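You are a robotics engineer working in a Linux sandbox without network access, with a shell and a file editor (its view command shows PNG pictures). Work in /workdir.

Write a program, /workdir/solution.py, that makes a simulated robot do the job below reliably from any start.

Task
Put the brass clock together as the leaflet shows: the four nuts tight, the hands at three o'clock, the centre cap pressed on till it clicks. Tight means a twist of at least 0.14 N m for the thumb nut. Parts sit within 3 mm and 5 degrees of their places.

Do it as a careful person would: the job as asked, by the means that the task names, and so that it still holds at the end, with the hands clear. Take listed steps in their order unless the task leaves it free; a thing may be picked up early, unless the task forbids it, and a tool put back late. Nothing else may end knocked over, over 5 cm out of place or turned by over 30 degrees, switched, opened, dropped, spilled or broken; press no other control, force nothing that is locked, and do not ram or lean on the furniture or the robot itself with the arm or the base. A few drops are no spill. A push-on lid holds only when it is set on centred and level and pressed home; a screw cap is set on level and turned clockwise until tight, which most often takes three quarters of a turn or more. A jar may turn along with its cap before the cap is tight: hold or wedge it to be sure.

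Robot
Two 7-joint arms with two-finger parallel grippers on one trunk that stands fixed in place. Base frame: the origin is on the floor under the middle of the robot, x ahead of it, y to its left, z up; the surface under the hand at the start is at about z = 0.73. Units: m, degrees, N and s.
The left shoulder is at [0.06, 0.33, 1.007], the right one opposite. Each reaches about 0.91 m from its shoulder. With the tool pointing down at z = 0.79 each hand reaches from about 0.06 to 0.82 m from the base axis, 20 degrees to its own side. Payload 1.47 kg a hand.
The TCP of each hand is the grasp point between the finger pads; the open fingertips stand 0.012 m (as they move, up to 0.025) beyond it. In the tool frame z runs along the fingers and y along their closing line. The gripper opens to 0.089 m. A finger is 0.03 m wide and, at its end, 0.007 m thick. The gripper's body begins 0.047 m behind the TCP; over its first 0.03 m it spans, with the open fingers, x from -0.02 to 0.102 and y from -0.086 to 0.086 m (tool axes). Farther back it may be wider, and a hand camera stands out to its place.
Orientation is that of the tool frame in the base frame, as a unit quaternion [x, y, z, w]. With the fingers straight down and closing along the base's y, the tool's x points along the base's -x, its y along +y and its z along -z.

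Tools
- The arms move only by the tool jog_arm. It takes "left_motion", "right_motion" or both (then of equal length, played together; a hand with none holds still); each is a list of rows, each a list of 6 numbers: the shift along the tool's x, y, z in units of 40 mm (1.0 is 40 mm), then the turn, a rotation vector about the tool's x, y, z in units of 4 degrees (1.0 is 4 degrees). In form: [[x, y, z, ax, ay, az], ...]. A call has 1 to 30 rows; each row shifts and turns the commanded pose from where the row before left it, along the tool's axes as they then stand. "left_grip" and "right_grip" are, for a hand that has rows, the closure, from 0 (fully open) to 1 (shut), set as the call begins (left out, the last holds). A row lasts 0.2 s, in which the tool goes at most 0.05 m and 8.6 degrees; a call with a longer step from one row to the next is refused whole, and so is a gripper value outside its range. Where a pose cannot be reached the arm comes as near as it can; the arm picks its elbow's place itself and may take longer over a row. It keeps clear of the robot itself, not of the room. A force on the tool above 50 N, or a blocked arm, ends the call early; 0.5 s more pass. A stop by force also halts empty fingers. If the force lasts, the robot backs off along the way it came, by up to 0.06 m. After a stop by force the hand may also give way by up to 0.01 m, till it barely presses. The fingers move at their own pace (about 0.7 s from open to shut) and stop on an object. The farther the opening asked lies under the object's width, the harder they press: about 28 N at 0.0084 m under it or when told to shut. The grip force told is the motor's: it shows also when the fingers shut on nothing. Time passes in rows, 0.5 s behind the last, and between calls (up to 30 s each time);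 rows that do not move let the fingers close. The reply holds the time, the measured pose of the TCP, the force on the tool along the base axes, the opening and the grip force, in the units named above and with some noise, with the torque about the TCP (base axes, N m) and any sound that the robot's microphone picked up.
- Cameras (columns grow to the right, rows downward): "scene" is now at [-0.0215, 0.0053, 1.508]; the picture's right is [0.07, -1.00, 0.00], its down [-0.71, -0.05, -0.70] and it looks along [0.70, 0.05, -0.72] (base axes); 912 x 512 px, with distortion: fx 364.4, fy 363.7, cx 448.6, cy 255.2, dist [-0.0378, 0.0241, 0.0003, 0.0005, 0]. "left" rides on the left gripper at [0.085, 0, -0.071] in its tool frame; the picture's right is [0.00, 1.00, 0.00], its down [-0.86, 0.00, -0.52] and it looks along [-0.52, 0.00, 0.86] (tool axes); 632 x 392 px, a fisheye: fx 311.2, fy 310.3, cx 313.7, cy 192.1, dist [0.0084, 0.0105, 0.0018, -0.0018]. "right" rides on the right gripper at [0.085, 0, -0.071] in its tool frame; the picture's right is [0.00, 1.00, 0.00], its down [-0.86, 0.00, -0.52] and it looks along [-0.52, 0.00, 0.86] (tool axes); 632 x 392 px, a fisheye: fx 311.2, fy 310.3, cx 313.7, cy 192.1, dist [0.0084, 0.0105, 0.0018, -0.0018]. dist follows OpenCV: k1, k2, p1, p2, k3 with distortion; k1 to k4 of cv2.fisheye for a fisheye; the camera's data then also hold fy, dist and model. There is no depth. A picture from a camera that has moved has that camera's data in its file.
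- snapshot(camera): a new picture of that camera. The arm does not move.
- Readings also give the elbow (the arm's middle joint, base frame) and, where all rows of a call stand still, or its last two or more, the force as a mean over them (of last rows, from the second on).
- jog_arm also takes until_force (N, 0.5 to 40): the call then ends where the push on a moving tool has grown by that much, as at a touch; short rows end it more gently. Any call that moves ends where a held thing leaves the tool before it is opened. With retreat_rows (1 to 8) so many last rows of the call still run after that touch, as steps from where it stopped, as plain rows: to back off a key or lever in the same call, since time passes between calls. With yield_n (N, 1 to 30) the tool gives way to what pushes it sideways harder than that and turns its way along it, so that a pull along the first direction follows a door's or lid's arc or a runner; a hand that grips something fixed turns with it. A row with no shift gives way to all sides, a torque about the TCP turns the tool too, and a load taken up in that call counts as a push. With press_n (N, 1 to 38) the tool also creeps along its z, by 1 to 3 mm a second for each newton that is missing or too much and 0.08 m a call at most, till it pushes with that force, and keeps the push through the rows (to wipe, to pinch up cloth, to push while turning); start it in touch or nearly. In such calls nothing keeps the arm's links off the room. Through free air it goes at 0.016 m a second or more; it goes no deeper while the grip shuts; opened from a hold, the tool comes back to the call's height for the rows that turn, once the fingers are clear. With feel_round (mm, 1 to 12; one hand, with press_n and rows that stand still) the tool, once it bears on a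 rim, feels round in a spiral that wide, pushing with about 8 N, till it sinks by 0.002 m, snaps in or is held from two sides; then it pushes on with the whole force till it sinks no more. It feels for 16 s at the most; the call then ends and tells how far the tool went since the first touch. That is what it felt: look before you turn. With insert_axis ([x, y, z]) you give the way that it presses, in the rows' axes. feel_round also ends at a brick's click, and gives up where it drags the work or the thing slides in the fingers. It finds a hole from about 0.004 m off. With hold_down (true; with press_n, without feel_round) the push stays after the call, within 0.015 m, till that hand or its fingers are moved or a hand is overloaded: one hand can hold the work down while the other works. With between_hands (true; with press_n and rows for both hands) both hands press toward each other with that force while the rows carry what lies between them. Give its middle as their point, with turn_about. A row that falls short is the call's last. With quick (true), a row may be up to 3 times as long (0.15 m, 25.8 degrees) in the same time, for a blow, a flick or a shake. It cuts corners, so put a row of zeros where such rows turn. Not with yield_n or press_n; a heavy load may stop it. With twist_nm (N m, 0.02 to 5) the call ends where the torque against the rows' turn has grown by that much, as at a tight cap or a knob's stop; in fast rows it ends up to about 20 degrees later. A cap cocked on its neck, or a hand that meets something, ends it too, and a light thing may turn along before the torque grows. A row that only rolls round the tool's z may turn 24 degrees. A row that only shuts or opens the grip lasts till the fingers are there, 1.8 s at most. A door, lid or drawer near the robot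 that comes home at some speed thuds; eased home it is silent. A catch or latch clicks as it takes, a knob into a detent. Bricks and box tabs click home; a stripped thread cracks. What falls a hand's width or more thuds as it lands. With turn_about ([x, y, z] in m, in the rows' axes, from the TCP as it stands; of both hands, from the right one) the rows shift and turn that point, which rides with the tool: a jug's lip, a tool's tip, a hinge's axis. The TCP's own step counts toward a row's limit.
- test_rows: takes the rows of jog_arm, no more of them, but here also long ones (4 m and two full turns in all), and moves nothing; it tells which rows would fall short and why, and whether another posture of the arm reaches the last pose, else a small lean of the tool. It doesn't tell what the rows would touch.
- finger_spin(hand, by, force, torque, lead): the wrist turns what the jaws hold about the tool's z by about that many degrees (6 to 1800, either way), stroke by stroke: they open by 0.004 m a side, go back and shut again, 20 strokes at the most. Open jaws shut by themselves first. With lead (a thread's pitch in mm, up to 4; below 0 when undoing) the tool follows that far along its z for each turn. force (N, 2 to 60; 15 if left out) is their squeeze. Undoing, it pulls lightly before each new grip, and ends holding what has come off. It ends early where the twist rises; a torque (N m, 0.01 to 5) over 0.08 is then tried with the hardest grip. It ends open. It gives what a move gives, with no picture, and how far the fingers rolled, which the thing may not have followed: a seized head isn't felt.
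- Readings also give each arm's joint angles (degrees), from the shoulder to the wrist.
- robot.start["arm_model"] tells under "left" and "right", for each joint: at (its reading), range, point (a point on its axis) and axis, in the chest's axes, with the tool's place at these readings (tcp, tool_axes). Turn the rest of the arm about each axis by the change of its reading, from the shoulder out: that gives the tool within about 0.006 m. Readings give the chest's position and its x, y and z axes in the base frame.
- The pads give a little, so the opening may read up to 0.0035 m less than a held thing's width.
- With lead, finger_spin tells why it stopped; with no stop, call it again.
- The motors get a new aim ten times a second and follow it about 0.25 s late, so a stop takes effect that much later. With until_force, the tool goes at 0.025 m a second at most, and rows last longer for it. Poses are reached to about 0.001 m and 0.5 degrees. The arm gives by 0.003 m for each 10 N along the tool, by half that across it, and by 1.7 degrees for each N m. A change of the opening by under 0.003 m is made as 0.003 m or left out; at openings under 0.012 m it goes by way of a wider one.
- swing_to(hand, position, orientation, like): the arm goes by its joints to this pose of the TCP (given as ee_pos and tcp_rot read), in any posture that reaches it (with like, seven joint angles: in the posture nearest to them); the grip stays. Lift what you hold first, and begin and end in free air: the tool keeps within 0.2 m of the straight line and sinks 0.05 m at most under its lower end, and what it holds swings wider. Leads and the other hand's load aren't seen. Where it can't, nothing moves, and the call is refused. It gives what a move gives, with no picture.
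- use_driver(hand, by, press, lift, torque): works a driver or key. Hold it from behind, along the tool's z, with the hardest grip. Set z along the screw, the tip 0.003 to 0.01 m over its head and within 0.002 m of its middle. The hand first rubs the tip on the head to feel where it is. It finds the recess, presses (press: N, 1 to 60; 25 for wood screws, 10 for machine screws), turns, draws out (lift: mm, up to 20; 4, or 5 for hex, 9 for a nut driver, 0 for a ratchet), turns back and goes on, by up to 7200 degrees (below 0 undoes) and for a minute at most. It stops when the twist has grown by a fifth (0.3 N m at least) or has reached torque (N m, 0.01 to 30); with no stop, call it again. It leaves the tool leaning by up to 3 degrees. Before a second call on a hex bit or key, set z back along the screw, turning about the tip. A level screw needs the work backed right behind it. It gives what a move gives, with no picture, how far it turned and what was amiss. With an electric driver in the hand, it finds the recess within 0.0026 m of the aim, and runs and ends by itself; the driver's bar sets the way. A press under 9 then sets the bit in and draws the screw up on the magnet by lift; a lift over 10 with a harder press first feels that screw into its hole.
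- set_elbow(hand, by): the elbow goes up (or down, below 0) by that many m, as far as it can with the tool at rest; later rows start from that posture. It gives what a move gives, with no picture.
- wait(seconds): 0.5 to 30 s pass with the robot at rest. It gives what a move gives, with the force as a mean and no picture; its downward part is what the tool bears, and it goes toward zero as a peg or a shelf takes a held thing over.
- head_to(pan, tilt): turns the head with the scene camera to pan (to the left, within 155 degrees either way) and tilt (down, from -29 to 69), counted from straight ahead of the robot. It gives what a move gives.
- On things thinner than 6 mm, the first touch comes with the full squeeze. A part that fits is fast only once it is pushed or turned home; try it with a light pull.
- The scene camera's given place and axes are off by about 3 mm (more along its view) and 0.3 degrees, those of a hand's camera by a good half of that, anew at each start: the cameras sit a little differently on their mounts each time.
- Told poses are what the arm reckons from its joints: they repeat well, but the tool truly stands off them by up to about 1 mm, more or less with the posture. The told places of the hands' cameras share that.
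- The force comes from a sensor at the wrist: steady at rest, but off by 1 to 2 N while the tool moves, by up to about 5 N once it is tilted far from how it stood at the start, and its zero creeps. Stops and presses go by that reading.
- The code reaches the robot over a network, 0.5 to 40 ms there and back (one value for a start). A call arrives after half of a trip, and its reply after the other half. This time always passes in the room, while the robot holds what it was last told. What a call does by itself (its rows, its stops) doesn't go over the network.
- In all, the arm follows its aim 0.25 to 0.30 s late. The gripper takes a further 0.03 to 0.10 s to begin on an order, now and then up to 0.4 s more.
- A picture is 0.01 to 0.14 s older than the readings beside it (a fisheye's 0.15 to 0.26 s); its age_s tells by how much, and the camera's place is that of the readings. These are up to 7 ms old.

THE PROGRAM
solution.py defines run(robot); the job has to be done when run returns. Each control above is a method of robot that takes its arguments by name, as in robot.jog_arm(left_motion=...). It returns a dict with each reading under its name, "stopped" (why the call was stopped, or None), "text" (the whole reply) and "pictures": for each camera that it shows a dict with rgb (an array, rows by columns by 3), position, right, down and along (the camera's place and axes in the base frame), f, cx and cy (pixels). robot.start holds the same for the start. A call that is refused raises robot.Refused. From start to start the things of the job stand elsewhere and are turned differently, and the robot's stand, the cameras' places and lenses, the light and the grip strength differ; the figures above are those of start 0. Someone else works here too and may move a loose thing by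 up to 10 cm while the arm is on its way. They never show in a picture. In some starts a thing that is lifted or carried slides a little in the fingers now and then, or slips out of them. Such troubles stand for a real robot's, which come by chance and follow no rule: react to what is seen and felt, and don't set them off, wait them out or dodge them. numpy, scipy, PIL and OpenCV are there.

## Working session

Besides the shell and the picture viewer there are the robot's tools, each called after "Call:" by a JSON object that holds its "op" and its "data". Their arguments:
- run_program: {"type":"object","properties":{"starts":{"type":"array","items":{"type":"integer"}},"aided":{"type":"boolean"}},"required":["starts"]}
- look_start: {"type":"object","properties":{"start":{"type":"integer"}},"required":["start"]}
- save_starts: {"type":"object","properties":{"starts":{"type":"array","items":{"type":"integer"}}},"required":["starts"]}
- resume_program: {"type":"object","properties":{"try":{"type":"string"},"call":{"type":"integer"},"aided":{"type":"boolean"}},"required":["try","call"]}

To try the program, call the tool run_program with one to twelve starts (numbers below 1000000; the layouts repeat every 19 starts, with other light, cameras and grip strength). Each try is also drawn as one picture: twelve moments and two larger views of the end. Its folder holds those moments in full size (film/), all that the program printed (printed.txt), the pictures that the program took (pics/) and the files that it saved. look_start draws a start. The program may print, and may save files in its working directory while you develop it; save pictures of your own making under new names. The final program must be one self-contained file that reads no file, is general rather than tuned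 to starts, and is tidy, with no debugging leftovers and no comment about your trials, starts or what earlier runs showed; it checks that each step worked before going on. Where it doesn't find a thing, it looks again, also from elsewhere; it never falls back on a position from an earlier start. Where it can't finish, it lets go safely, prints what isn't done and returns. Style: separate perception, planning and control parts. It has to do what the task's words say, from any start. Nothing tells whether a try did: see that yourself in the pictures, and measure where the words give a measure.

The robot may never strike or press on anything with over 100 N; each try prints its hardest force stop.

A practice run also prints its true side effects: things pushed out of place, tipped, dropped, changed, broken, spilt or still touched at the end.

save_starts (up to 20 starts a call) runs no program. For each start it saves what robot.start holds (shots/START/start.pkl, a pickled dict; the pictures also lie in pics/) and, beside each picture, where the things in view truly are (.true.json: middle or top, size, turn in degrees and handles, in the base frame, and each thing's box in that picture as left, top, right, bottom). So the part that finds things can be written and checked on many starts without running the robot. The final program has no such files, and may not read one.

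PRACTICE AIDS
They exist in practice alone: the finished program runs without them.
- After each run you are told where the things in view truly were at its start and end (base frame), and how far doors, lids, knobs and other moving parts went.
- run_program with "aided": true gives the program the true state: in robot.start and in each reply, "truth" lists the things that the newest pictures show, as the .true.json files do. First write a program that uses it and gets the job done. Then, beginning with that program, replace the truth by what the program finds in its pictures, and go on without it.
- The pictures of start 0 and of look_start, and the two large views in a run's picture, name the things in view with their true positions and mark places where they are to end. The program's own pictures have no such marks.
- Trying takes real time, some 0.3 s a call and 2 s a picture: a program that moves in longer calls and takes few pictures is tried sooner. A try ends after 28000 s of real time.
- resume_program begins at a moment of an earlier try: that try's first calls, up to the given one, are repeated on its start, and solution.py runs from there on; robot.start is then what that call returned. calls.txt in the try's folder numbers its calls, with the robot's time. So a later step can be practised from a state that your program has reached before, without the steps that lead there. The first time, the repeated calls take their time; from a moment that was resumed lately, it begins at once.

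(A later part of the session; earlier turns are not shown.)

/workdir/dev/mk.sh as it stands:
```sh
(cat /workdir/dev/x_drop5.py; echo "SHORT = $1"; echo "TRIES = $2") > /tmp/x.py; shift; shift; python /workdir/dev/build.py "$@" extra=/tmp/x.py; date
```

```bash
cd /workdir; cat dev/src/f_control.py; cat dev/x_drop5.py; cat /tmp/wrap.py
```

```text
# =============================================================================
# Control
# =============================================================================

GIVE = 0.7                        # mm for each N by which a pressing tool stays behind its aim


class Setback(Exception):
    """A step went wrong in a way that a fresh try may mend; if `thing` is given, once that has been found anew."""

    def __init__(self, message, thing=None):
        super().__init__(message)
        self.thing = thing


class FellShort(Setback):
    """An arm has not got to where it was sent."""


class Missing(Setback):
    def __init__(self, thing):
        super().__init__(f"the {thing.name} is not where it was", thing)


class Arm:
    """One arm.

    `pose` is where the tool is; rows are counted from `aim`, where it is held to be.
    `wound` is how far the wrist's last joint is turned clockwise.
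    `clicks` counts the catches that were heard to take, less those heard to pop open.
    """
    USUAL_JOINTS = [0, 0, 0, 100, 0, 45, 0]

    def __init__(self, robot, side):
        self.robot, self.side, self.clicks = robot, side, 0
        self.take_in(robot.start)
        self.aim, self.commanded_axes = self.read.copy(), self.read[:3, :3]
        self.mounts = [inverse(self.read) @ told_pose(robot.start["pictures"][side])]
        self.fix, self.calibrated = np.eye(4), False

    def take_in(self, reply):
        self.reply = reply
        self.read = frame(Rotation.from_quat(reply[self.side + "_tcp_rot"]).as_matrix(),
                          1000 * np.array(reply[self.side + "_ee_pos"]))
        self.opening = 1000 * reply[self.side + "_grip_width"]
        self.joints = np.array(reply[self.side + "_joint angles"])
        self.wound = self.joints[-1] * (1 if self.side == "right" else -1)
        self.force = np.array(reply[self.side + "_force"])
        sounds = " ".join(re.findall(r"heard:.*", reply["text"]))
        self.clicks += sounds.count("snap") + sounds.count("click") - sounds.count("pop")

    @property
    def pose(self):
        return frame(self.aim[:3, :3], self.read[:3, 3])

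    @property
    def wrist_roll(self):
        """The tool's roll from the arm's plane, counted past half a turn where the wrist is wound that far."""
        return wrap(wrist_roll(self.side, self.aim) + self.wound) - self.wound

    @property
    def cramped(self):
        """Whether the arm is twisted far out of its usual posture, or its wrist is bent backward."""
        return np.abs(self.joints[[0, 2, 4]]).max() > 110 or self.joints[5] < -30

    @property
    def mount(self):
        samples = np.array(self.mounts)
        return frame(Rotation.from_matrix(samples[:, :3, :3]).mean().as_matrix(), samples[:, :3, 3].mean(0))

    def trust_reading(self, tolerance=0.8):
        """Takes the measured pose as the aim, after a move that did not end where it was sent."""
        if norm(turn_vector(self.read[:3, :3] @ self.aim[:3, :3].T)) >= tolerance:
            self.aim, self.commanded_axes = self.read.copy(), self.read[:3, :3]
        self.aim = self.pose

    def follow(self, poses, opening=None, **options):
        """Plays one row for each pose.  Gives the reason if the call was stopped."""
        rows, aim, axes = [], self.aim, self.commanded_axes
        for pose in poses:
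            change = pose[:3, :3] @ aim[:3, :3].T
            rows.append([*axes.T @ (pose - aim)[:3, 3] / 40, *axes.T @ turn_vector(change) / 4])
            aim, axes = pose, Rotation.from_matrix(change @ axes).as_matrix()
        options[self.side + "_motion"] = np.round(rows, 6).tolist()
        if opening is not None:
            options[self.side + "_grip"] = float(np.clip(1 - opening / FULL_OPENING, 0, 1))
        self.take_in(self.robot.jog_arm(**options))
        self.aim, self.commanded_axes, stopped = aim, axes, self.reply["stopped"] or ""
        if stopped or norm((self.read - self.aim)[:3, 3]) > 5:
            self.trust_reading(0.0 if "now the measured one" in stopped else 0.8)
        if "left the tool" in stopped:
            raise Setback(f"what the {self.side} hand held has slipped out")
        return stopped

    def way_to(self, target, pace):
        """Poses on the straight way to the target, easing in and out; `pace` is the mean step between them."""
        start, shoulder = self.aim, SHOULDERS[self.side]
        sweep = (wrist_roll(self.side, target) - self.wrist_roll
                 + wrap(bearing(target[:3, 3] - shoulder) - bearing(start[:3, 3] - shoulder)))
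        tilt = turn_vector(turn(-sweep * UP) @ target[:3, :3] @ start[:3, :3].T)
        count = int(max(norm((target - start)[:3, 3]) / pace, (abs(sweep) + norm(tilt)) / 5.3)) + 2
        shares = np.arange(1, count + 1) / count
        return [frame(turn(share * sweep * UP) @ turn(share * tilt) @ start[:3, :3],
                      start[:3, 3] + share * (target - start)[:3, 3]) for share in shares ** 2 * (3 - 2 * shares)]

    def go_along(self, poses, opening=None, slack=8.0):
        """Follows poses that lie in free air."""
        for first in range(0, len(poses), 30):
            if self.follow(poses[first:first + 30], opening):
                raise Setback(f"the {self.side} arm was stopped: {self.reply['stopped']}")
            if norm((self.pose - poses[:first + 30][-1])[:3, 3]) > slack:
                raise FellShort(f"the {self.side} arm fell short of its target")

    def move(self, target, opening=None, pace=30.0, slack=8.0):
        self.go_along(self.way_to(target, pace), opening, slack)

    def swing(self, target):
        """Goes to the target by the joints, into the arm's usual posture; stays where it is if there is no such way."""
        with suppress(self.robot.Refused):
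            self.take_in(self.robot.swing_to(hand=self.side, position=(target[:3, 3] / 1000).tolist(),
                                             orientation=Rotation.from_matrix(target[:3, :3]).as_quat().tolist(),
                                             like=self.USUAL_JOINTS))
            self.aim, self.commanded_axes = target, target[:3, :3]
            self.trust_reading()

    def home_in(self, target, drop):
        """Comes down on the target from `drop` over it in short steps, taking out the arm's error at each."""
        for gain, share in ((0.8, 1.0), (0.7, 0.5), (0.5, 0.0)):
            self.move(shifted(target, share * drop * UP), pace=6.0)
            self.learn_bias(gain)

    def learn_bias(self, gain):
        self.aim = shifted(self.aim, gain * (self.pose - self.aim)[:3, 3])

    def roll(self, angle, **options):
        """Turns the tool clockwise about its own axis.  Gives the reason if it was stopped."""
        start, count = self.aim, int(abs(angle) / 23) + 1
        stopped = self.follow([start @ upright(0, 0, 0, angle * step / count) for step in range(1, count + 1)],
                              **options)
        if "press_n" in options:
            self.aim = at_height(self.aim, self.read[2, 3])
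        return stopped

    def press(self, rows, **options):
        """Presses downward for so many still rows; the aim is then where the tool would go if nothing held it."""
        self.follow([self.aim] * rows, **options)
        self.aim = at_height(self.aim, self.read[2, 3] - GIVE * max(0.0, self.force[2]))

    def push(self, force):
        """Presses with that force for a moment, and comes back."""
        start = self.aim
        self.press(14, press_n=force)
        note("    push", force, (self.read - start)[:3, 3], self.force, self.reply["stopped"])  #dev
        self.move(start, pace=6.0)

    def feel_round(self, radius):
        """Feels round under a light push for the way in, sinks as far as it goes, and eases off."""
        self.press(2, press_n=6.0, feel_round=radius, insert_axis=(self.commanded_axes.T @ -UP).tolist())
        self.aim = at_height(self.pose, self.aim[2, 3])
        self.follow([self.pose])

    def held_fast(self):
        """Tells by a light pull whether what the jaws hold is fast."""
        start, push = self.aim, max(0.0, self.force[2])
        fast = self.follow([shifted(start, z * UP) for z in np.arange(1, 6 + GIVE * push)], until_force=push + 2.5)
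        self.aim = at_height(start, self.read[2, 3])
        return bool(fast) and self.read[2, 3] < start[2, 3] + 2.5

    def spin_home(self, angle, torque, lead):
        """Turns a nut on, stroke by stroke.  Gives the reason if that ended early."""
        self.take_in(self.robot.finger_spin(hand=self.side, by=angle, torque=torque, lead=lead))
        self.trust_reading(0.0)
        return self.reply["stopped"] or ""

    def feel_down(self, heights, force=3.0):
        """Sinks through the heights, one a row, till something pushes back.  Tells whether it did."""
        line = self.aim
        for first in range(0, len(heights), 30):
            if self.follow([at_height(line, z) for z in heights[first:first + 30]], until_force=force):
                self.aim = at_height(line, self.read[2, 3])
                return True
        return False

    def set_jaws(self, opening):
        self.follow([self.aim], opening)

    def rest(self, seconds=0.5):
        self.take_in(self.robot.wait(seconds=seconds))

    def look(self):
        """A picture by the hand's camera, once the arm is still."""
        self.rest()
        picture = self.robot.snapshot(camera=self.side)["pictures"][self.side]
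        if not self.calibrated:
            self.mounts.append(inverse(self.read) @ told_pose(picture))
        tool = told_pose(picture) @ inverse(self.mount)
        self.read = frame(tool[:3, :3], (tool + self.read)[:3, 3] / 2)
        self.aim = frame(tool[:3, :3], self.aim[:3, 3])
        view = View(picture, self.read, self.mount, self.fix, self.opening)
        dev_view(self, picture, view)  #dev
        return view


class Rig:
    """Both arms, and how they get about over the bench."""
    RESTING = {"left": frame(tool_axes(0), [500, 360, 960]), "right": frame(tool_axes(0), [500, -360, 960])}

    def __init__(self, robot, bench):
        self.bench, self.arms = bench, {side: Arm(robot, side) for side in SHOULDERS}

    def held_by(self, arm):
        return next(iter(self.bench.riders(arm)), None)

    def load_of(self, arm):
        part = self.held_by(arm)
        return part and (part.shape, part.place)

    def arm_over(self, thing):
        """The arm that is over the thing, or None."""
        return next((arm for arm in self.arms.values() if gap(arm.pose, thing.pose) < 60), None)

    def clicks(self):
        return sum(arm.clicks for arm in self.arms.values())

    def get_ready(self):
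        for arm in self.arms.values():
            arm.swing(self.RESTING[arm.side])

    def rise(self, arm, pace=15.0):
        height = travel_height(arm.aim, self.load_of(arm))
        if arm.aim[2, 3] < height - 2:
            arm.move(at_height(arm.aim, height), pace=pace)

    def pass_over(self, arm, target, opening=None, slack=8.0):
        """Brings the arm over everything to the target: straight, or where that strains it, higher up by its joints."""
        opening, pace = (None, 20.0) if self.held_by(arm) else (opening, 30.0)
        self.rise(arm)
        with suppress(FellShort):
            arm.move(target, opening, pace)
            if not arm.cramped:
                return
        arm.move(within_reach(arm.side, at_height(arm.aim, SWING_Z)), pace=pace, slack=40.0)
        for pose in (self.RESTING[arm.side], target):
            arm.swing(within_reach(arm.side, at_height(pose, SWING_Z)))
            note("  SWUNG", arm.side, arm.joints, arm.pose)  #dev
        arm.move(target, opening, pace, slack)

    def withdraw(self, arm):
        resting = self.RESTING[arm.side]
        if norm((arm.aim - resting)[:3, 3]) > 10:
            self.pass_over(arm, resting)
            arm.swing(resting)

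    def make_way_for(self, arm):
        for other in self.arms.values():
            if other is not arm:
                self.withdraw(other)

    def travel(self, arm, target, opening=None, slack=8.0):
        """Brings the arm to the target, with the other arm out of its way."""
        self.make_way_for(arm)
        self.pass_over(arm, target, opening, slack)

    def carry(self, arm, target):
        """Draws the held part off its place and brings the tool to or over the target, no higher than need be."""
        self.make_way_for(arm)
        level = [arm.aim, *arm.way_to(at_height(target, arm.aim[2, 3]), 20.0)]
        way = carrying_way(self.bench, self.held_by(arm), level, arm.opening, target[2, 3])
        note("  carry", np.array([pose[2, 3] for pose in way]).round() - arm.aim[2, 3].round())  #dev
        with suppress(FellShort):
            arm.move(way[0], pace=6.0)
            arm.go_along(way[1:])
            if not arm.cramped:
                return
        self.pass_over(arm, at_height(target, travel_height(target, self.load_of(arm))))

    def look(self, arm):
        view = arm.look()
        view.load = self.load_of(arm)
        return view

    def look_at(self, arm, axes, point, opening=None, off_fingers=17.0):
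        """A view of the point from just over everything, by a tool with those axes, as nearly as the arm gets there."""
        height = travel_height(frame(axes, 0), self.load_of(arm))
        self.travel(arm, within_reach(arm.side, viewing_pose(axes, point, height, off_fingers)), opening, slack=60.0)
        return self.look(arm)

    def look_ahead(self, arm, spot):
        """A wide view of the table ahead of the spot."""
        tool = frame(tool_axes(0, 42), spot)
        self.travel(arm, at_height(tool, max(spot[2], travel_height(tool, self.load_of(arm)))), FULL_OPENING)
        return self.look(arm)

    def reach_down(self, arm, tool, opening, top, loose=None):
        """Brings the open jaws down to the tool pose, round a thing whose top is at that height: `loose`, if it is."""
        arm.move(at_height(tool, arm.aim[2, 3]), opening)
        clear = max(top, tool[2, 3] - 20) + overhang(tool) + 3
        arm.home_in(at_height(tool, clear), min(10.0, arm.aim[2, 3] - clear))
        if arm.feel_down(descent(clear, tool[2, 3], [tool[2, 3]], 2.5)) and arm.pose[2, 3] > tool[2, 3] + 1.5:
            raise Setback("the fingers met something on their way down", loose)


# the named parts are let go on their way, SHORT mm before the goal
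_carry = Rig.carry
def _truth(part): return [(np.round(1000 * np.array(t["centre"])).tolist(), t["yaw"], t["tilt"]) for t in DEV.get("truth") or [] if part.name.rstrip(" 1234") in t["name"]]
def _dropping_carry(self, arm, target):
    part = self.held_by(arm)
    if not SHORT.get(part.name) or gap(target, self.bench.clock.pose) > 130:
        return _carry(self, arm, target)
    short = SHORT[part.name].pop(0)
    self.make_way_for(arm)
    if isinstance(short, tuple): target, short = shifted(target, [*short, 0]), -1
    level = [arm.aim, *arm.way_to(at_height(target, arm.aim[2, 3]), 20.0)]
    way = carrying_way(self.bench, part, level, arm.opening, target[2, 3] if short >= 0 else 0)
    way = [way[0]] + [pose for pose in way[1:] if gap(pose, way[-1]) > short]
    arm.move(way[0], pace=6.0); arm.go_along(way[1:])
    at = inverse(self.bench.clock.pose) @ part.pose
    arm.set_jaws(part.grip.width + 6); arm.set_jaws(0); arm.rest(1.0); self.look(arm)
    note("DROP", part.name, at, _truth(part))
    raise Setback("dropped for the test")
Rig.carry = _dropping_carry
import glob, io, tokenize, re
LIM=120
docs={
'"""The height of the table under the points, or of the tray or back plate whose rim is more than `inset` away."""':
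 '"""The height of the table under the points, or of the tray or back plate that they lie `inset` within."""',
'"""Bare spots on the table for the part, the best first: clear of the points to avoid, and in reach of one of those arms."""':
 '"""Bare spots on the table for the part, the best first: clear of the points to avoid, in reach of those arms."""',
'"""Carries the part to a bare spot on the table, clear of the points to avoid and in reach of one of those arms."""':
 '"""Carries the part to a bare spot on the table, clear of the points to avoid, in reach of one of those arms."""',
'"""Spins the nut between the jaws home.  Tells whether it bore the torque, with the fingers clear of the plate."""':
 '"""Spins the nut between the jaws home.  Tells whether it bore the torque, with the fingers off the plate."""',
'"""Turns a part on its pin to where it should point: the anchor held by its tube, a hand loosely by its blade."""':
 '"""Turns a part on its pin to where it should point: the anchor by its tube, a hand loosely by its blade."""',
'"""Reckons where a part that slipped out has come down.  Tells whether it is likely back on a peg or on its pin."""':
 '"""Reckons where a part that slipped out has come down.  Tells whether that is likely on a peg or its pin."""',
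}
hand={
'''                yield tilt_of(end) / 2 + strain + max(0, 12 - overlap) + 2 * max(0, 3.5 - room) + 3 * max(0, 2 - over_table), grasp
''':'''                yield (tilt_of(end) / 2 + strain + max(0, 12 - overlap) + 2 * max(0, 3.5 - room)
                       + 3 * max(0, 2 - over_table), grasp)
''',
'''        return fit.support - abs(change[0, 3]) / 40 - abs(change[2, 3]) / 200 - norm(turn_vector(change) / [150, 150, 500])
''':'''        return (fit.support - abs(change[0, 3]) / 40 - abs(change[2, 3]) / 200
                - norm(turn_vector(change) / [150, 150, 500]))
''',
}
def wrap(text):
    lines=text.split('\n'); toks=list(tokenize.generate_tokens(io.StringIO(text).readline))
    stack=[]; cands={}
    for k,t in enumerate(toks):
        if t.type==tokenize.OP and t.string in '([{': stack.append(t.end[1])
        elif t.type==tokenize.OP and t.string in ')]}': stack.pop()
        elif stack and len(lines[t.start[0]-1])>LIM and not lines[t.start[0]-1].endswith('#dev'):
            n=toks[k+1]
            if t.string==',' and n.start[0]==t.start[0]: cands.setdefault(t.start[0],[]).append((len(stack),1,n.start[1],stack[-1]))
            if t.string=='for' and t.start[1]>stack[-1]: cands.setdefault(t.start[0],[]).append((len(stack),0,t.start[1],stack[-1]))
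    for row,c in sorted(cands.items(),reverse=True):
        l=lines[row-1]; c=[x for x in c if x[2]<=LIM+1 and x[3]+len(l)-x[2]<=LIM]
        if not c: continue
        d,kind,col,ind=min(c,key=lambda x:(x[0],x[1],(len(l)-x[2])<14,-x[2]))
        lines[row-1:row]=[l[:col].rstrip(),' '*ind+l[col:]]
    return '\n'.join(lines)
for f in sorted(glob.glob('/workdir/dev/src/*.py')):
    s=open(f).read()
    for a,b in {**docs,**hand}.items(): s=s.replace(a,b)
    s=s.replace('self.note(','self.take_in(').replace('def note(self','def take_in(self')
    open(f,'w').write(wrap(s))
```

```bash
cd /workdir; sed -n 258,338p dev/src/g_job.py
```

```text
        self.set_on_table(part, goal)

    def move_off(self, part, avoid, sides=tuple(SHOULDERS)):
        """Takes a standing part by its usual grip to a bare spot.  Tells whether there was a way to do so."""
        spots = islice(plan_parking(self.bench, part, avoid, sides), 0, 60, 5)
        plan = next(filter(None, (plan_transfer(self.bench, part, spot) for spot in spots)), None)
        if plan is not None:
            self.take(part, plan)
            self.carry_to_table(part, plan.goal)
        return plan is not None

    def put_aside(self, part, avoid, sides=tuple(SHOULDERS)):
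        """Brings the part to a bare spot on the table, clear of the points to avoid, in reach of one of those arms."""
        if not isinstance(part.carrier, Arm):
            if not part.fallen and self.move_off(part, avoid, sides):
                return
            self.pick_up(part)
        goal = plan_setting_down(self.bench, part, avoid)
        if goal is None:
            raise Setback(f"there is no room for the {part.name}")
        self.carry_to_table(part, goal)

    def empty_hands(self, but=None):
        """Sets down what is held: on a bare spot, or else where it was taken from."""
        for part in map(self.rig.held_by, self.rig.arms.values()):
            if part not in (None, but):
                goal = plan_setting_down(self.bench, part, footprint(self.bench.clock))
                self.carry_to_table(part, part.former_pose if goal is None else goal)

    def pick_up(self, part):
        """Takes a part any way it can be had; first its neighbours, one by one, where they leave the jaws no room."""
        middle = part.shape.middle(part.pose)[:2]
        distances = {other: norm(footprint(other) - middle).min() for other in self.bench.parts
                     if other.carrier in self.bench.trays and other is not part}
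        avoid = np.r_[footprint(self.bench.clock), circle(*middle, 0, 60)[0][:, :2]]
        plan = plan_pick_up(self.bench, part)
        for other in sorted(distances, key=distances.get):
            if plan is None and distances[other] < 55 and self.move_off(other, avoid):
                plan = plan_pick_up(self.bench, part)
        if plan is not None:
            part.reaches.append(part.pose @ plan.grasp)
        elif part.carrier is None:
            self.sweep_out(part)
        self.take(part, plan)

    def sweep_out(self, part):
        """Moves a part into the open with the shut fingertips, if there is a way; it then has to be found anew."""
        plan = plan_sweep(self.bench, part)
        if plan is None:
            return
        arm, tool, shift = self.rig.arms[plan[0]], *plan[1:]
        part.reaches.append(tool)
        self.rig.travel(arm, at_height(tool, travel_height(tool)), 0)
        arm.home_in(at_height(tool, part.cloud[:, 2].max() + overhang(tool) + 5), 10.0)
        if arm.feel_down(descent(arm.aim[2, 3], tool[2, 3], [], 1.0)):
            arm.move(shifted(arm.aim, -1.2 * UP))
        start = arm.pose; force = arm.force  #dev
        arm.follow([shifted(arm.aim, share * shift) for share in np.linspace(0, 1, int(norm(shift) / 2.5))],
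                   until_force=6.0)
        note("  SWEPT", tool, shift, "went", (arm.pose - start)[:3, 3], start[2, 3] - tool[2, 3], force, arm.force, arm.reply["stopped"])  #dev
        part.put(shifted(part.pose, shift))
        part.misses.clear()
        raise Missing(part)

    def stand_up(self, part, avoid):
        """Sets a fallen part on the table, as nearly upright as the wrist can turn it in one go."""
        self.empty_hands(but=part)
        self.put_aside(part, avoid)
        part.fallen = part.flat or tilt_of(part.pose) > 1
        if part.fallen:
            raise Missing(part)

    def fetch(self, part):
        """Takes the part so that it can go on its seat; by way of the table, if neither arm reaches both ends."""
        bench, seat = self.bench, self.bench.seat_of(part)
        leans = (0,) if part in bench.nuts else None
        plan = plan_transfer(bench, part, seat, leans)
        if part is bench.front and (part.fallen or plan is None):
            self.pick_up(part)
            part.fallen = False
            return self.rig.rise(part.carrier, pace=5.0)
```

```bash
cd /workdir; python dev/build.py final; python dev/lint.py; awk 'length>120{print FILENAME": "FNR": "length}' solution.py; cat dev/build.py
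```

```text
unknown attrs ['Refused', 'finger_spin', 'jog_arm', 'snapshot', 'swing_to', 'wait']
unused ['_', 'run']
lines 2461 long 0
"""python dev/build.py [final] [until=STEP] [from=RUN:STEP] [off=dict] [extra=file]"""
import sys, glob, base64, zlib, pickle, re
A=dict(a.split('=',1) if '=' in a else (a,1) for a in sys.argv[1:])
src=''.join(open(f).read() for f in sorted(glob.glob('/workdir/dev/src/*.py')))
if 'final' in A:
    src=''.join(l for l in src.splitlines(True) if not l.rstrip().endswith('#dev'))
else:
    state=''
    if 'from' in A:
        run,step=A['from'].split(':'); d=glob.glob('/workdir/runs/%s*'%run)[0] if '_' not in run else '/workdir/runs/'+run
        raw=open(d+'/state_%s.pkl'%step.replace(' ','_'),'rb').read(); state=base64.b64encode(zlib.compress(raw)).decode()
        print('resume: try',d.split('/')[-1],'call',pickle.loads(raw)['dev']['calls'])
    src+='\n\n'+open('/workdir/dev/devaid.py').read()+'DEV_UNTIL = %r\nDEV_STATE = %r\n'%(A.get('until'),state)
    src+='DEV_SKIP = %r\n'%A.get('skip','').split(',')
    if 'extra' in A: src+=open(A['extra']).read()
open('/workdir/solution.py','w').write(src); compile(src,'solution.py','exec')
```

```bash
cd /workdir; cp solution.py dev/final_039pre.py; sh dev/mk.sh '{"front plate": [(40,-35),(14,-10)]}' 7 from=032_start205:set_the_anchor_straight until=front_plate
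```

```text
resume: try 032_start205 call 356
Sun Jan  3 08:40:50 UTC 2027
```

Call:
{"op": "resume_program", "data": {"try": "032_start205", "call": 356, "aided": true}}

```text
start 205: the program ran to its end; ended at 1079 s after 268 calls; force stops 0; side effects: none; picture: runs/039_start205/film.png
truly, at the start (base frame, m): clock back plate middle [0.793, 0.053, 0.783], turned -89.0 degrees; spring barrel middle [0.753, 0.381, 0.767], turned -112.0 degrees; escape wheel middle [0.633, 0.334, 0.767], turned -112.0 degrees; clock anchor middle [0.666, 0.414, 0.767], turned -112.0 degrees; large clock wheel middle [0.717, 0.294, 0.767], turned -112.0 degrees; medium clock wheel middle [0.684, 0.215, 0.767], turned -112.0 degrees; hour wheel middle [0.602, 0.26, 0.752], turned -112.0 degrees; clock pillar middle [0.639, -0.084, 0.767], turned -93.0 degrees; clock pillar middle [0.636, -0.129, 0.767], turned -93.0 degrees; clock pillar middle [0.634, -0.174, 0.767], turned -93.0 degrees; clock pillar middle [0.632, -0.219, 0.767], turned -93.0 degrees; hour hand middle [0.61, -0.267, 0.748], turned -93.0 degrees; minute hand middle [0.614, -0.309, 0.748], turned -93.0 degrees; clock front plate middle [0.827, -0.14, 0.752], turned -88.0 degrees; clock dial middle [0.876, -0.31, 0.739], turned -87.0 degrees; thumb nut middle [0.581, -0.082, 0.75], turned -93.0 degrees
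truly, at the end (base frame, m): clock back plate middle [0.622, 0.037, 0.783], turned -97.0 degrees; spring barrel middle [0.586, 0.059, 0.769], turned -136.0 degrees; escape wheel middle [0.647, 0.025, 0.769], turned -151.0 degrees; clock anchor middle [0.658, 0.053, 0.769], turned -121.0 degrees; large clock wheel middle [0.614, 0.038, 0.769], turned -132.0 degrees; medium clock wheel middle [0.623, 0.007, 0.769], turned -154.0 degrees; hour wheel middle [0.602, 0.26, 0.752], turned -112.0 degrees; clock pillar middle [0.683, 0.088, 0.769], turned -92.0 degrees; clock pillar middle [0.669, -0.027, 0.769], turned -53.0 degrees; clock pillar middle [0.561, 0.103, 0.769], turned -75.0 degrees; clock pillar middle [0.546, -0.012, 0.769], turned -74.0 degrees; hour hand middle [0.61, -0.267, 0.748], turned -93.0 degrees; minute hand middle [0.614, -0.309, 0.748], turned -93.0 degrees; clock front plate middle [0.623, 0.037, 0.796], turned -97.0 degrees; clock dial middle [0.876, -0.31, 0.739], turned -87.0 degrees; thumb nut middle [0.581, -0.082, 0.75], turned -93.0 degrees
Setback: dropped for the test
Setback: what the right hand held has slipped out
Setback: what the right hand held has slipped out
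Setback: dropped for the test
The clock is together.
```

```bash
cd /workdir; cut -c1-230 runs/039_start205/notes.txt | grep -v "carry\|sink\|clock \|in hand"; ls runs/039_start205/pics | wc -l
```

```text
c360 v61 take front plate right yaw 45 lean 29 (818.90 -140.42 747.97 yaw 2.15) s0.99 n560 [-2.18 1.02 -0.03]
c368 v62   gripped w 10.7 off [-0.13 -0.42 0.27] F [-0.10 -0.10 0.50] (818.68 -139.92 747.83 yaw 2.14) s0.83 n327 moved [-0.23 0.50 -0.17]
c375 v63 DROP front plate (44.06 -30.00 105.74 yaw 0.00) [([697.0, -10.0, 769.0], -113.0, 24)]
c375 v63 SETBACK dropped for the test
c377 v63 LOST front plate (655.91 1.21 852.19 yaw -7.52 tilt 0.2)
c398 v68 find front plate (696.95 -10.42 748.00 yaw -17.00) s0.33 n553 was (655.91 1.21 748.00 yaw -7.52)
c407 v71   examined front plate (689.16 -7.71 767.51 yaw -21.21 tilt 24.1) s0.87 n1533 middle [690.25 -8.92 771.16] heading -48
c418 v74   examined front plate (689.31 -7.66 768.06 yaw -21.14 tilt 24.2) s0.89 n1593 middle [690.41 -8.88 771.71] heading -48
c418 v74   found front plate (689.31 -7.66 768.06 yaw -21.14 tilt 24.2)
c421 v75 take front plate right yaw 12 lean 20 (689.43 -7.96 768.03 yaw -21.22 tilt 24.1) s0.91 n526 [0.12 -0.31 -0.03]
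c429 v76   gripped w 11.3 off [0.29 0.64 0.47] F [-0.20 0.10 0.70] (689.60 -8.19 767.97 yaw -22.27 tilt 24.1) s0.76 n315 moved [0.18 -0.23 -0.09]
c430 v76 SETBACK what the right hand held has slipped out
c432 v76 LOST front plate (689.66 -8.42 889.46 yaw -22.25 tilt 24.1)
c450 v80   SWUNG right [-4.70 -6.60 0.60 118.50 0.20 68.10 -4.10] (499.70 -360.50 1001.40 yaw 0.00 tilt 180.0)
c451 v80   SWUNG right [38.60 4.70 -0.80 118.20 -50.40 32.10 75.80] (559.70 -7.90 1002.30 yaw 180.00 tilt 138.0)
c454 v81 find front plate (693.89 -7.41 748.00 yaw -26.84) s0.42 n557 was (689.43 -7.96 768.06 yaw -21.22 tilt 24.1)
c463 v84   examined front plate (692.05 -6.82 750.27 yaw -28.27 tilt 13.7) s0.91 n1538 middle [692.75 -7.45 754.16] heading -42
c472 v87   examined front plate (692.06 -6.85 750.51 yaw -28.29 tilt 13.9) s0.90 n1540 middle [692.78 -7.48 754.40] heading -41
c472 v87   found front plate (692.06 -6.85 750.51 yaw -28.29 tilt 13.9)
c475 v88 take front plate right yaw 11 lean 14 (692.26 -6.81 750.43 yaw -28.38 tilt 13.4) s0.98 n518 [0.20 0.04 -0.08]
c483 v89   gripped w 11.3 off [0.18 0.41 -0.01] F [-0.50 -0.80 0.40] (692.33 -7.23 750.60 yaw -28.40 tilt 13.9) s0.78 n321 moved [0.07 -0.42 0.08]
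c484 v89 SETBACK what the right hand held has slipped out
c486 v89 LOST front plate (693.10 -7.05 863.95 yaw -28.45 tilt 14.0)
c504 v93   SWUNG right [-4.90 -6.80 0.90 118.70 0.20 67.90 -4.20] (499.80 -360.00 1001.60 yaw 0.00 tilt 180.0)
c505 v93   SWUNG right [49.10 5.30 -11.70 117.90 -49.00 31.40 74.80] (561.70 -6.50 1001.80 yaw 180.00 tilt 138.0)
c508 v94 find front plate (695.56 -10.54 748.00 yaw -38.82) s0.37 n558 was (692.26 -6.81 750.51 yaw -28.38 tilt 13.4)
c517 v97   examined front plate (694.65 -10.75 749.64 yaw -34.34 tilt 13.1) s0.91 n1544 middle [695.30 -11.38 753.54] heading -44
c526 v100   examined front plate (694.69 -10.80 749.70 yaw -34.31 tilt 13.2) s0.92 n1556 middle [695.35 -11.43 753.59] heading -44
c526 v100   found front plate (694.69 -10.80 749.70 yaw -34.31 tilt 13.2)
c529 v101 take front plate right yaw 5 lean 14 (694.73 -10.86 749.68 yaw -34.42 tilt 12.9) s0.97 n511 [0.04 -0.06 -0.02]
c537 v102   gripped w 10.7 off [-0.32 -0.34 -0.10] F [-0.30 -1.40 0.30] (693.86 -10.39 749.39 yaw -34.52 tilt 12.6) s0.85 n318 moved [-0.87 0.46 -0.31]
c545 v103 DROP front plate (15.60 -7.69 121.53 yaw 0.00) [([659.0, 35.0, 796.0], -98.0, 9)]
c545 v103 SETBACK dropped for the test
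c547 v103 LOST front plate (630.81 27.02 867.67 yaw -7.68 tilt 0.2)
c567 v108 find front plate (543.78 -69.78 748.00 yaw -35.30) s0.23 n471 was (630.81 27.02 748.00 yaw -7.68)
c576 v111   examined front plate (651.24 35.83 792.74 yaw -8.12 tilt 9.0) s0.89 n1577 middle [651.85 35.70 796.70] heading -12
c585 v114   examined front plate (651.27 35.85 792.92 yaw -8.11 tilt 9.0) s0.86 n1638 middle [651.88 35.71 796.87] heading -13
c585 v114   found front plate (651.27 35.85 792.92 yaw -8.11 tilt 9.0)
c588 v115 take front plate left yaw -9 lean 26 (651.46 35.73 793.13 yaw -8.07 tilt 9.4) s0.95 n474 [0.19 -0.12 0.21]
c596 v116   gripped w 11.6 off [0.20 -0.16 -0.21] F [0.00 0.80 -1.00] (651.60 36.00 793.25 yaw -8.11 tilt 8.9) s0.88 n390 moved [0.13 0.27 0.33]
c601 v117   hold 0.81 unmoved 0.49 ref 0.88 389 [0.34 -0.23 -1.37] [2.18 0.75 0.17]
c605 v118   hold 0.85 unmoved 0.81 ref 0.88 387 [-0.15 -0.12 0.87] [0.62 -0.12 0.08]
c612 v119   hold 0.80 unmoved 0.57 ref 0.88 388 [0.02 0.04 0.87] [-0.23 0.55 0.27]
c614 v119   FEEL [-0.93 1.33 -1.37] [-1.30 2.00 -3.60]
c620 v120   seated 0.87 430 (0.03 0.04 0.70 yaw -0.01)
c620 v120 == done put on the front plate t=1072
c624 v120 END []
122
```

```bash
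cd /workdir; grep -n "DROP" runs/034_start205/notes.txt | cut -c1-200; sh dev/mk.sh '{"thumb nut 1": [(8,-28)], "thumb nut 2": [(-10,-22)], "thumb nut 3": [(0,-20)], "thumb nut 4": [(12,-15)]}' 9 from=032_start205:front_plate until=nut_4; grep -n "nut" dev/src/c_kit.py | head; grep -n "def dev_steps" -A22 dev/devaid.py
```

```text
4:c407 v68 DROP nut 1 (47.54 24.98 71.64 yaw 13.17 tilt 2.4) [([614.0, -309.0, 748.0], -93.0, 0), ([692.0, 64.0, 752.0], -54.0, 180)]
30:c584 v112 DROP nut 2 (37.64 -92.45 72.01 yaw 1.57 tilt 4.1) [([614.0, -309.0, 748.0], -93.0, 0), ([692.0, 64.0, 752.0], -54.0, 180)]
71:c783 v156 DROP nut 3 (-57.18 29.62 71.05 yaw 13.96 tilt 2.2) [([614.0, -309.0, 748.0], -93.0, 0), ([692.0, 64.0, 752.0], -54.0, 180)]
102:c976 v200 DROP nut 4 (-53.22 -88.31 72.16 yaw 26.09 tilt 3.4) [([614.0, -309.0, 748.0], -93.0, 0), ([692.0, 64.0, 752.0], -54.0, 180)]
167:c1252 v256 DROP dial (25.43 -24.78 106.01 yaw 0.85 tilt 3.1) [([623.0, 20.0, 788.0], -94.0, 1)]
202:c1453 v304 DROP hour wheel (-3.64 13.93 106.07 yaw -71.16 tilt 2.4) [([617.0, 58.0, 807.0], -175.0, 114)]
227:c1638 v348 DROP hour hand (2.33 -34.80 88.86 yaw -79.22 tilt 2.1) [([573.0, 6.0, 750.0], 121.0, 0)]
326:c1963 v425 DROP cap (28.55 -25.91 106.58 yaw 20.39 tilt 1.8) [([648.0, 23.0, 769.0], -136.0, 0)]
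resume: try 032_start205 call 385
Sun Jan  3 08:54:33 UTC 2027
209:        self.nuts = [Thing(f"nut {i + 1}", NUT, self.fittings_tray, upright(*NUT_SLOTS[i], 0), False, Grip(22, 8.3, 4),
218:                      hand("minute hand", MINUTE_HAND, HAND_SLOTS[1], 73, 0, 2.1)]
220:        self.parts = [*self.wheels, *self.pillars, self.front, *self.nuts, self.dial, self.hour_wheel,
42:def dev_steps(maker, steps):
43-    def wrapped(name, step):
44-        def call():
45-            step(); dev_done(maker, name)
46-        return call
47-    steps = [(n, wrapped(n, s)) for n, s in steps if n not in DEV["done"] and _key(n) not in DEV_SKIP]
48-    names = [_key(n) for n, _ in steps]
49-    return steps[:names.index(DEV_UNTIL) + 1] if DEV_UNTIL in names else steps
50-def dev_done(maker, name):
51-    DEV["done"].append(name)
52-    note("== done", name, "t=%.0f" % DEV["t"])
53-    state = {"dev": {k: DEV[k] for k in ("calls", "done", "views")}, "things": _things(maker), "seats": {t.name: t.seat for t in maker.bench.things}, "table": maker.bench.table.maps if maker.bench.table else None,
54-             "arms": {s: {k: v for k, v in vars(a).items() if k not in ("robot", "reply")} for s, a in maker.rig.arms.items()}}
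55-    pickle.dump(state, open("state_%s.pkl" % _key(name), "wb"))
56-def dev_restore(maker):
57-    DEV["maker"] = maker
58-    attempt = maker.attempt
59-    def guarded(step):
60-        try: return attempt(step)
61-        except Exception:
62-            import traceback; note("CRASH", traceback.format_exc()); raise
63-    maker.attempt = guarded
64-    if not DEV_STATE: return
```

```bash
cd /workdir; grep -n "^STUDS" dev/src/c_kit.py; sh dev/mk.sh '{"nut 1": [(20,10)], "nut 2": [(-22,-30)], "nut 3": [(14,-24)], "nut 4": [(20,-28)]}' 9 from=032_start205:front_plate until=nut_4
```

```text
12:STUDS = ((62.0, 58.0), (62.0, -58.0), (-62.0, 58.0), (-62.0, -58.0))
resume: try 032_start205 call 385
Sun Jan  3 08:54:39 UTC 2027
```

Call:
{"op": "resume_program", "data": {"try": "032_start205", "call": 385, "aided": true}}

```text
start 205: the program ran to its end; ended at 2660 s after 786 calls; force stops 0; side effects: none; picture: runs/040_start205/film.png
truly, at the start (base frame, m): clock back plate middle [0.793, 0.053, 0.783], turned -89.0 degrees; spring barrel middle [0.753, 0.381, 0.767], turned -112.0 degrees; escape wheel middle [0.633, 0.334, 0.767], turned -112.0 degrees; clock anchor middle [0.666, 0.414, 0.767], turned -112.0 degrees; large clock wheel middle [0.717, 0.294, 0.767], turned -112.0 degrees; medium clock wheel middle [0.684, 0.215, 0.767], turned -112.0 degrees; hour wheel middle [0.602, 0.26, 0.752], turned -112.0 degrees; clock pillar middle [0.639, -0.084, 0.767], turned -93.0 degrees; clock pillar middle [0.636, -0.129, 0.767], turned -93.0 degrees; clock pillar middle [0.634, -0.174, 0.767], turned -93.0 degrees; clock pillar middle [0.632, -0.219, 0.767], turned -93.0 degrees; hour hand middle [0.61, -0.267, 0.748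], turned -93.0 degrees; minute hand middle [0.614, -0.309, 0.748], turned -93.0 degrees; clock front plate middle [0.827, -0.14, 0.752], turned -88.0 degrees; clock dial middle [0.876, -0.31, 0.739], turned -87.0 degrees; thumb nut middle [0.581, -0.082, 0.75], turned -93.0 degrees
truly, at the end (base frame, m): clock back plate middle [0.624, 0.036, 0.783], turned -99.0 degrees; spring barrel middle [0.589, 0.059, 0.769], turned -138.0 degrees; escape wheel middle [0.648, 0.022, 0.769], turned -136.0 degrees; clock anchor middle [0.661, 0.05, 0.769], turned -113.0 degrees; large clock wheel middle [0.616, 0.037, 0.769], turned -133.0 degrees; medium clock wheel middle [0.625, 0.005, 0.769], turned -164.0 degrees; hour wheel middle [0.602, 0.26, 0.752], turned -112.0 degrees; clock pillar middle [0.686, 0.085, 0.769], turned -92.0 degrees; clock pillar middle [0.669, -0.03, 0.769], turned -89.0 degrees; clock pillar middle [0.564, 0.104, 0.769], turned -77.0 degrees; clock pillar middle [0.547, -0.011, 0.769], turned -76.0 degrees; hour hand middle [0.61, -0.267, 0.748], turned -93.0 degrees; minute hand middle [0.614, -0.309, 0.748], turned -93.0 degrees; clock front plate middle [0.624, 0.035, 0.796], turned -99.0 degrees; clock dial middle [0.876, -0.31, 0.739], turned -87.0 degrees; thumb nut middle [0.687, 0.085, 0.801], turned 139.0 degrees
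Setback: dropped for the test
Setback: the nut 1 is not where it was
Setback: dropped for the test
Setback: the nut 2 is not where it was
Setback: the nut 2 is not where it was
Setback: the nut 2 is not where it was
Setback: dropped for the test
Setback: dropped for the test
Setback: the nut 4 is not where it was
Setback: what the right hand held has slipped out
The clock is together.
```

```bash
cd /workdir; cut -c1-230 runs/040_start205/notes.txt | grep -v "carry\|sink\|clock \|in hand\|hold\|spin\|thread\|SWUNG\|examined"; ls runs/040_start205/pics | wc -l
```

```text
c391 v66 take nut 1 left yaw -33 lean 0 (580.57 -82.35 743.99 yaw -2.85) s0.86 n73 [0.35 0.16 -0.01]
c399 v67   gripped w 22.0 off [0.60 0.09 -0.08] F [-0.10 0.20 0.10] (581.68 -83.03 744.00 yaw -2.85) s0.94 n70 moved [1.11 -0.68 -0.00]
c406 v68 DROP nut 1 (80.31 71.72 71.62 yaw 15.00) [([614.0, -309.0, 748.0], -93.0, 0), ([744.0, 91.0, 736.0], -113.0, 180)]
c406 v68 SETBACK dropped for the test
c407 v68 LOST nut 1 (704.96 95.64 817.02 yaw 7.06 tilt 0.3)
c428 v73 find nut 1 (741.20 90.13 730.00 yaw 0.00) s0.91 n75 (699.96 175.20 744.00 yaw -0.00) s0.39 n75 (704.96 95.64 744.00 yaw 0.00) s0.00 n0 was (704.96 95.64 730.00 yaw 7.06)
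c446 v79   found nut 1 (743.51 89.89 743.18 yaw -176.96 tilt 178.3)
c450 v80 take nut 1 left yaw -159 lean -5 (743.57 89.89 743.19 yaw -177.14 tilt 178.4) s0.77 n109 [0.06 -0.01 0.01]
c458 v81   gripped w 21.2 off [-0.36 0.72 -0.89] F [-0.40 0.50 -0.20] (742.29 89.93 743.18 yaw -177.92 tilt 178.4) s0.72 n82 moved [-1.28 0.04 0.01]
c458 v81 park (566.41 415.16 743.70 yaw 74.88 tilt 108.4)
c469 v81   set down [-0.08 -0.08 1.47] [-0.30 0.50 -1.50] lean 65 (566.41 415.16 743.70 yaw 74.88 tilt 108.4)
c473 v81 SETBACK the nut 1 is not where it was
c495 v85 find nut 1 (558.26 403.39 730.00 yaw -0.00) s0.95 n74 (646.16 445.40 744.00 yaw 0.00) s0.47 n75 (566.41 415.16 744.00 yaw 0.00) s0.00 n0 was (566.41 415.16 743.70 yaw 74.88 tilt 108.4)
c521 v91   found nut 1 (558.25 403.50 730.00 yaw 159.97)
c524 v92 take nut 1 left yaw 10 lean 0 (558.58 403.21 730.03 yaw 159.97) s0.95 n74 [0.33 -0.29 0.03]
c532 v93   gripped w 22.0 off [1.13 -0.04 -0.25] F [-0.20 0.80 0.00] (559.01 403.41 730.04 yaw 159.97) s0.96 n70 moved [0.43 0.19 0.04]
c559 v96   seated 0.93 74 (0.15 -0.46 0.25 yaw -0.00)
c559 v96 == done screw on nut 1 t=1034
c564 v97 take nut 2 right yaw 27 lean -0 (578.27 -127.22 743.94 yaw -2.85) s0.92 n73 [0.28 0.24 -0.06]
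c572 v98   gripped w 22.0 off [0.27 -0.07 0.35] F [-0.40 -0.90 0.90] (578.39 -127.02 743.99 yaw -2.85) s0.96 n71 moved [0.12 0.19 -0.01]
c579 v99 DROP nut 2 (44.79 -90.35 62.24 yaw 0.00) [([614.0, -309.0, 748.0], -93.0, 0), ([687.0, 86.0, 801.0], 138.0, 0)]
c579 v99 SETBACK dropped for the test
c581 v99 LOST nut 2 (648.14 -59.34 807.54 yaw -8.62 tilt 0.1)
c601 v104 find nut 2 (641.80 -54.06 730.00 yaw -0.00) s0.53 n74 (648.14 -59.34 744.00 yaw 0.00) s0.00 n0 (564.05 -69.31 744.00 yaw 0.00) s0.23 n71 was (648.14 -59.34 730.00 yaw -8.62)
c623 v110   found nut 2 (641.55 -59.37 737.90 yaw 93.01 tilt 62.2)
c631 v110   SWEPT (641.90 -52.77 774.61 yaw 0.00 tilt 180.0) [-11.28 4.10 0.00] went [-10.70 4.70 0.00] 3.09 [-0.30 -1.30 2.90] [-0.10 -0.50 3.10] None
c631 v110 SETBACK the nut 2 is not where it was
c652 v114 find nut 2 (638.15 -45.32 730.00 yaw 0.00) s0.59 n74 (630.28 -55.27 744.00 yaw 0.00) s0.00 n0 (562.90 -69.08 744.00 yaw -0.00) s0.25 n73 was (630.28 -55.27 737.90 yaw 93.01 tilt 62.2)
c674 v120   found nut 2 (639.61 -46.80 733.28 yaw 121.76 tilt 16.3)
c677 v121 take nut 2 right yaw 105 lean 55 (639.83 -46.95 733.27 yaw 121.98 tilt 16.3) s0.69 n74 [0.22 -0.15 -0.00]
c685 v122   gripped w 21.5 off [0.87 -0.22 0.26] F [-0.40 0.00 3.70] (639.45 -46.62 733.28 yaw 121.62 tilt 16.3) s0.48 n58 moved [-0.38 0.33 0.00]
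c685 v122 park (710.00 -130.00 730.00 yaw 135.00)
c689 v122   set down [0.33 -0.46 6.24] [-0.50 -0.50 1.60] lean 63 (710.00 -130.00 730.00 yaw 135.00)
c693 v122 SETBACK the nut 2 is not where it was
c712 v126 find nut 2 (710.42 -128.78 730.00 yaw 0.00) s0.55 n75 (710.00 -130.00 744.00 yaw 0.00) s0.00 n0 (635.21 -174.22 744.00 yaw 0.00) s0.29 n73 was (710.00 -130.00 730.00 yaw 135.00)
c734 v132   found nut 2 (711.54 -137.47 740.69 yaw 102.90 tilt 85.0)
c737 v133 take nut 2 right yaw 103 lean 5 (711.58 -137.98 740.68 yaw 102.08 tilt 85.0) s0.64 n94 [0.04 -0.52 -0.01]
c745 v134   gripped w 22.0 off [0.21 -0.56 -0.57] F [-0.80 -0.90 1.10] (710.79 -137.51 740.69 yaw 102.13 tilt 85.0) s0.58 n74 moved [-0.79 0.48 0.00]
c745 v134 park (720.01 -202.70 732.97 yaw 89.98 tilt 25.1)
c749 v134   set down [0.29 -0.24 0.58] [-0.80 -0.70 1.30] lean 65 (720.01 -202.70 732.97 yaw 89.98 tilt 25.1)
c753 v134 SETBACK the nut 2 is not where it was
c772 v138 find nut 2 (723.23 -209.91 730.00 yaw -0.00) s0.99 n74 (720.01 -202.70 744.00 yaw 0.00) s0.00 n0 (610.04 -256.94 744.00 yaw -0.00) s0.32 n73 was (720.01 -202.70 732.97 yaw 89.98 tilt 25.1)
c794 v144   found nut 2 (723.50 -209.41 730.00 yaw -20.00)
c797 v145 take nut 2 right yaw 10 lean 0 (723.55 -209.47 730.04 yaw -20.00) s0.92 n74 [0.05 -0.06 0.04]
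c805 v146   gripped w 21.2 off [-0.28 -0.57 0.13] F [-0.90 -0.90 0.90] (723.36 -208.86 730.05 yaw -20.00) s0.97 n65 moved [-0.20 0.61 0.05]
c831 v149   seated 0.96 74 (-0.22 0.46 -0.93 yaw -0.00)
c831 v149 == done screw on nut 2 t=1752
c834 v150 take nut 3 right yaw 27 lean -0 (576.07 -172.21 743.96 yaw -2.85) s0.95 n73 [0.33 0.19 -0.04]
c842 v151   gripped w 22.0 off [-0.75 -0.74 -0.18] F [-0.70 -0.70 1.40] (575.64 -171.39 743.97 yaw -2.85) s0.96 n72 moved [-0.43 0.82 -0.03]
c849 v152 DROP nut 3 (-43.91 35.61 70.29 yaw 15.00) [([614.0, -309.0, 748.0], -93.0, 0), ([687.0, 85.0, 801.0], 138.0, 0)]
c849 v152 SETBACK dropped for the test
c851 v152 LOST nut 3 (579.38 78.15 816.29 yaw 6.00 tilt 0.1)
c873 v157 find nut 3 (564.05 -36.04 730.00 yaw 0.00) s0.47 n74 (579.38 78.15 744.00 yaw 0.00) s0.00 n0 (579.38 78.15 744.00 yaw 0.00) s0.00 n0 was (579.38 78.15 730.00 yaw 6.00)
c895 v163   found nut 3 (577.23 80.07 795.00 yaw 140.08)
c898 v164 take nut 3 left yaw -40 lean 0 (577.67 79.56 795.08 yaw 140.08) s0.82 n73 [0.45 -0.51 0.08]
c906 v165   gripped w 21.2 off [0.15 -0.74 -0.13] F [0.00 0.60 -0.70] (578.30 80.56 795.04 yaw 140.08) s0.91 n65 moved [0.63 1.00 0.04]
c932 v168   seated 0.97 74 (-0.04 -0.50 0.19 yaw -0.00)
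c932 v168 == done screw on nut 3 t=2060
c937 v169 take nut 4 right yaw 12 lean -0 (573.79 -216.97 743.95 yaw -2.85) s0.92 n73 [0.28 0.37 -0.05]
c945 v170   gripped w 21.2 off [0.52 0.01 -0.71] F [-0.50 -0.90 3.90] (574.23 -216.79 743.99 yaw -2.85) s0.95 n64 moved [0.44 0.18 -0.01]
c952 v171 DROP nut 4 (-38.20 -82.46 60.08 yaw 30.00) [([614.0, -309.0, 748.0], -93.0, 0), ([687.0, 85.0, 801.0], 138.0, 0), ([669.0, -29.0, 801.0], -130.0, 0)]
c952 v171 SETBACK dropped for the test
c954 v171 LOST nut 4 (566.41 -38.72 805.58 yaw 21.11 tilt 0.2)
c974 v176 find nut 4 (701.16 -46.15 730.00 yaw -0.00) s0.19 n75 (566.41 -38.72 744.00 yaw 0.00) s0.00 n0 (567.99 -67.72 744.00 yaw -0.00) s0.81 n74 was (566.41 -38.72 730.00 yaw 21.11)
c996 v182   found nut 4 (569.15 -67.60 757.04 yaw 35.66 tilt 179.4)
c999 v183 take nut 4 right yaw 98 lean -5 (569.02 -67.57 757.05 yaw 38.01 tilt 179.4) s0.85 n107 [-0.13 0.03 0.01]
c1007 v184   gripped w 22.0 off [-0.15 -0.19 0.33] F [-0.50 -1.40 1.40] (568.50 -66.89 757.05 yaw 44.41 tilt 179.5) s0.79 n63 moved [-0.52 0.68 0.01]
c1007 v184 park (719.74 -175.96 743.93 yaw -135.04 tilt 110.0)
c1011 v184   set down [0.12 -0.21 1.46] [-0.40 -0.90 1.80] lean 65 (719.74 -175.96 743.93 yaw -135.04 tilt 110.0)
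c1015 v184 SETBACK the nut 4 is not where it was
c1033 v188 find nut 4 (718.32 -189.03 730.00 yaw -0.00) s0.97 n74 (719.74 -175.96 744.00 yaw 0.00) s0.00 n0 (635.35 -174.03 744.00 yaw 0.00) s0.34 n71 was (719.74 -175.96 743.93 yaw -135.04 tilt 110.0)
c1055 v194   found nut 4 (718.27 -188.92 730.00 yaw -99.84)
c1058 v195 take nut 4 right yaw 5 lean 0 (718.49 -188.51 730.05 yaw -99.84) s0.91 n74 [0.22 0.40 0.05]
c1066 v196   gripped w 21.5 off [-0.33 0.31 -0.46] F [-0.80 -0.70 1.60] (718.09 -188.76 729.99 yaw -99.84) s0.93 n67 moved [-0.41 -0.25 -0.01]
c1068 v196 SETBACK what the right hand held has slipped out
c1070 v196 LOST nut 4 (641.33 -109.22 771.34 yaw -85.86 tilt 0.1)
c1090 v201 find nut 4 (676.90 -146.76 730.00 yaw -0.00) s0.88 n74 (641.33 -109.22 744.00 yaw 0.00) s0.00 n0 (562.75 -71.92 744.00 yaw -0.00) s0.22 n73 was (641.33 -109.22 730.00 yaw -85.86)
c1112 v207   found nut 4 (676.76 -146.85 730.00 yaw 79.82)
c1115 v208 take nut 4 right yaw 5 lean 12 (676.83 -146.15 730.03 yaw 79.82) s1.00 n70 [0.07 0.70 0.03]
c1123 v209   gripped w 22.0 off [0.41 0.28 -0.11] F [-0.20 -1.20 2.90] (677.20 -146.34 730.03 yaw 79.82) s0.91 n70 moved [0.37 -0.19 0.03]
c1123 v209 park (720.00 -180.00 730.00 yaw 94.82)
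c1127 v209   set down [0.43 0.29 0.06] [-0.80 -1.30 1.20] lean 12 (720.00 -180.00 730.00 yaw 94.82)
c1133 v210 take nut 4 right yaw 20 lean 0 (720.21 -180.08 730.04 yaw 94.82) s0.89 n73 [0.21 -0.08 0.04]
c1141 v211   gripped w 21.5 off [0.08 0.20 0.05] F [-1.00 -1.10 0.90] (720.23 -180.21 730.00 yaw 94.82) s0.92 n65 moved [0.01 -0.13 -0.00]
c1167 v214   seated 0.92 74 (0.52 -0.05 -0.55 yaw -0.00)
c1167 v214 == done screw on nut 4 t=2653
c1171 v214 END []
300
```

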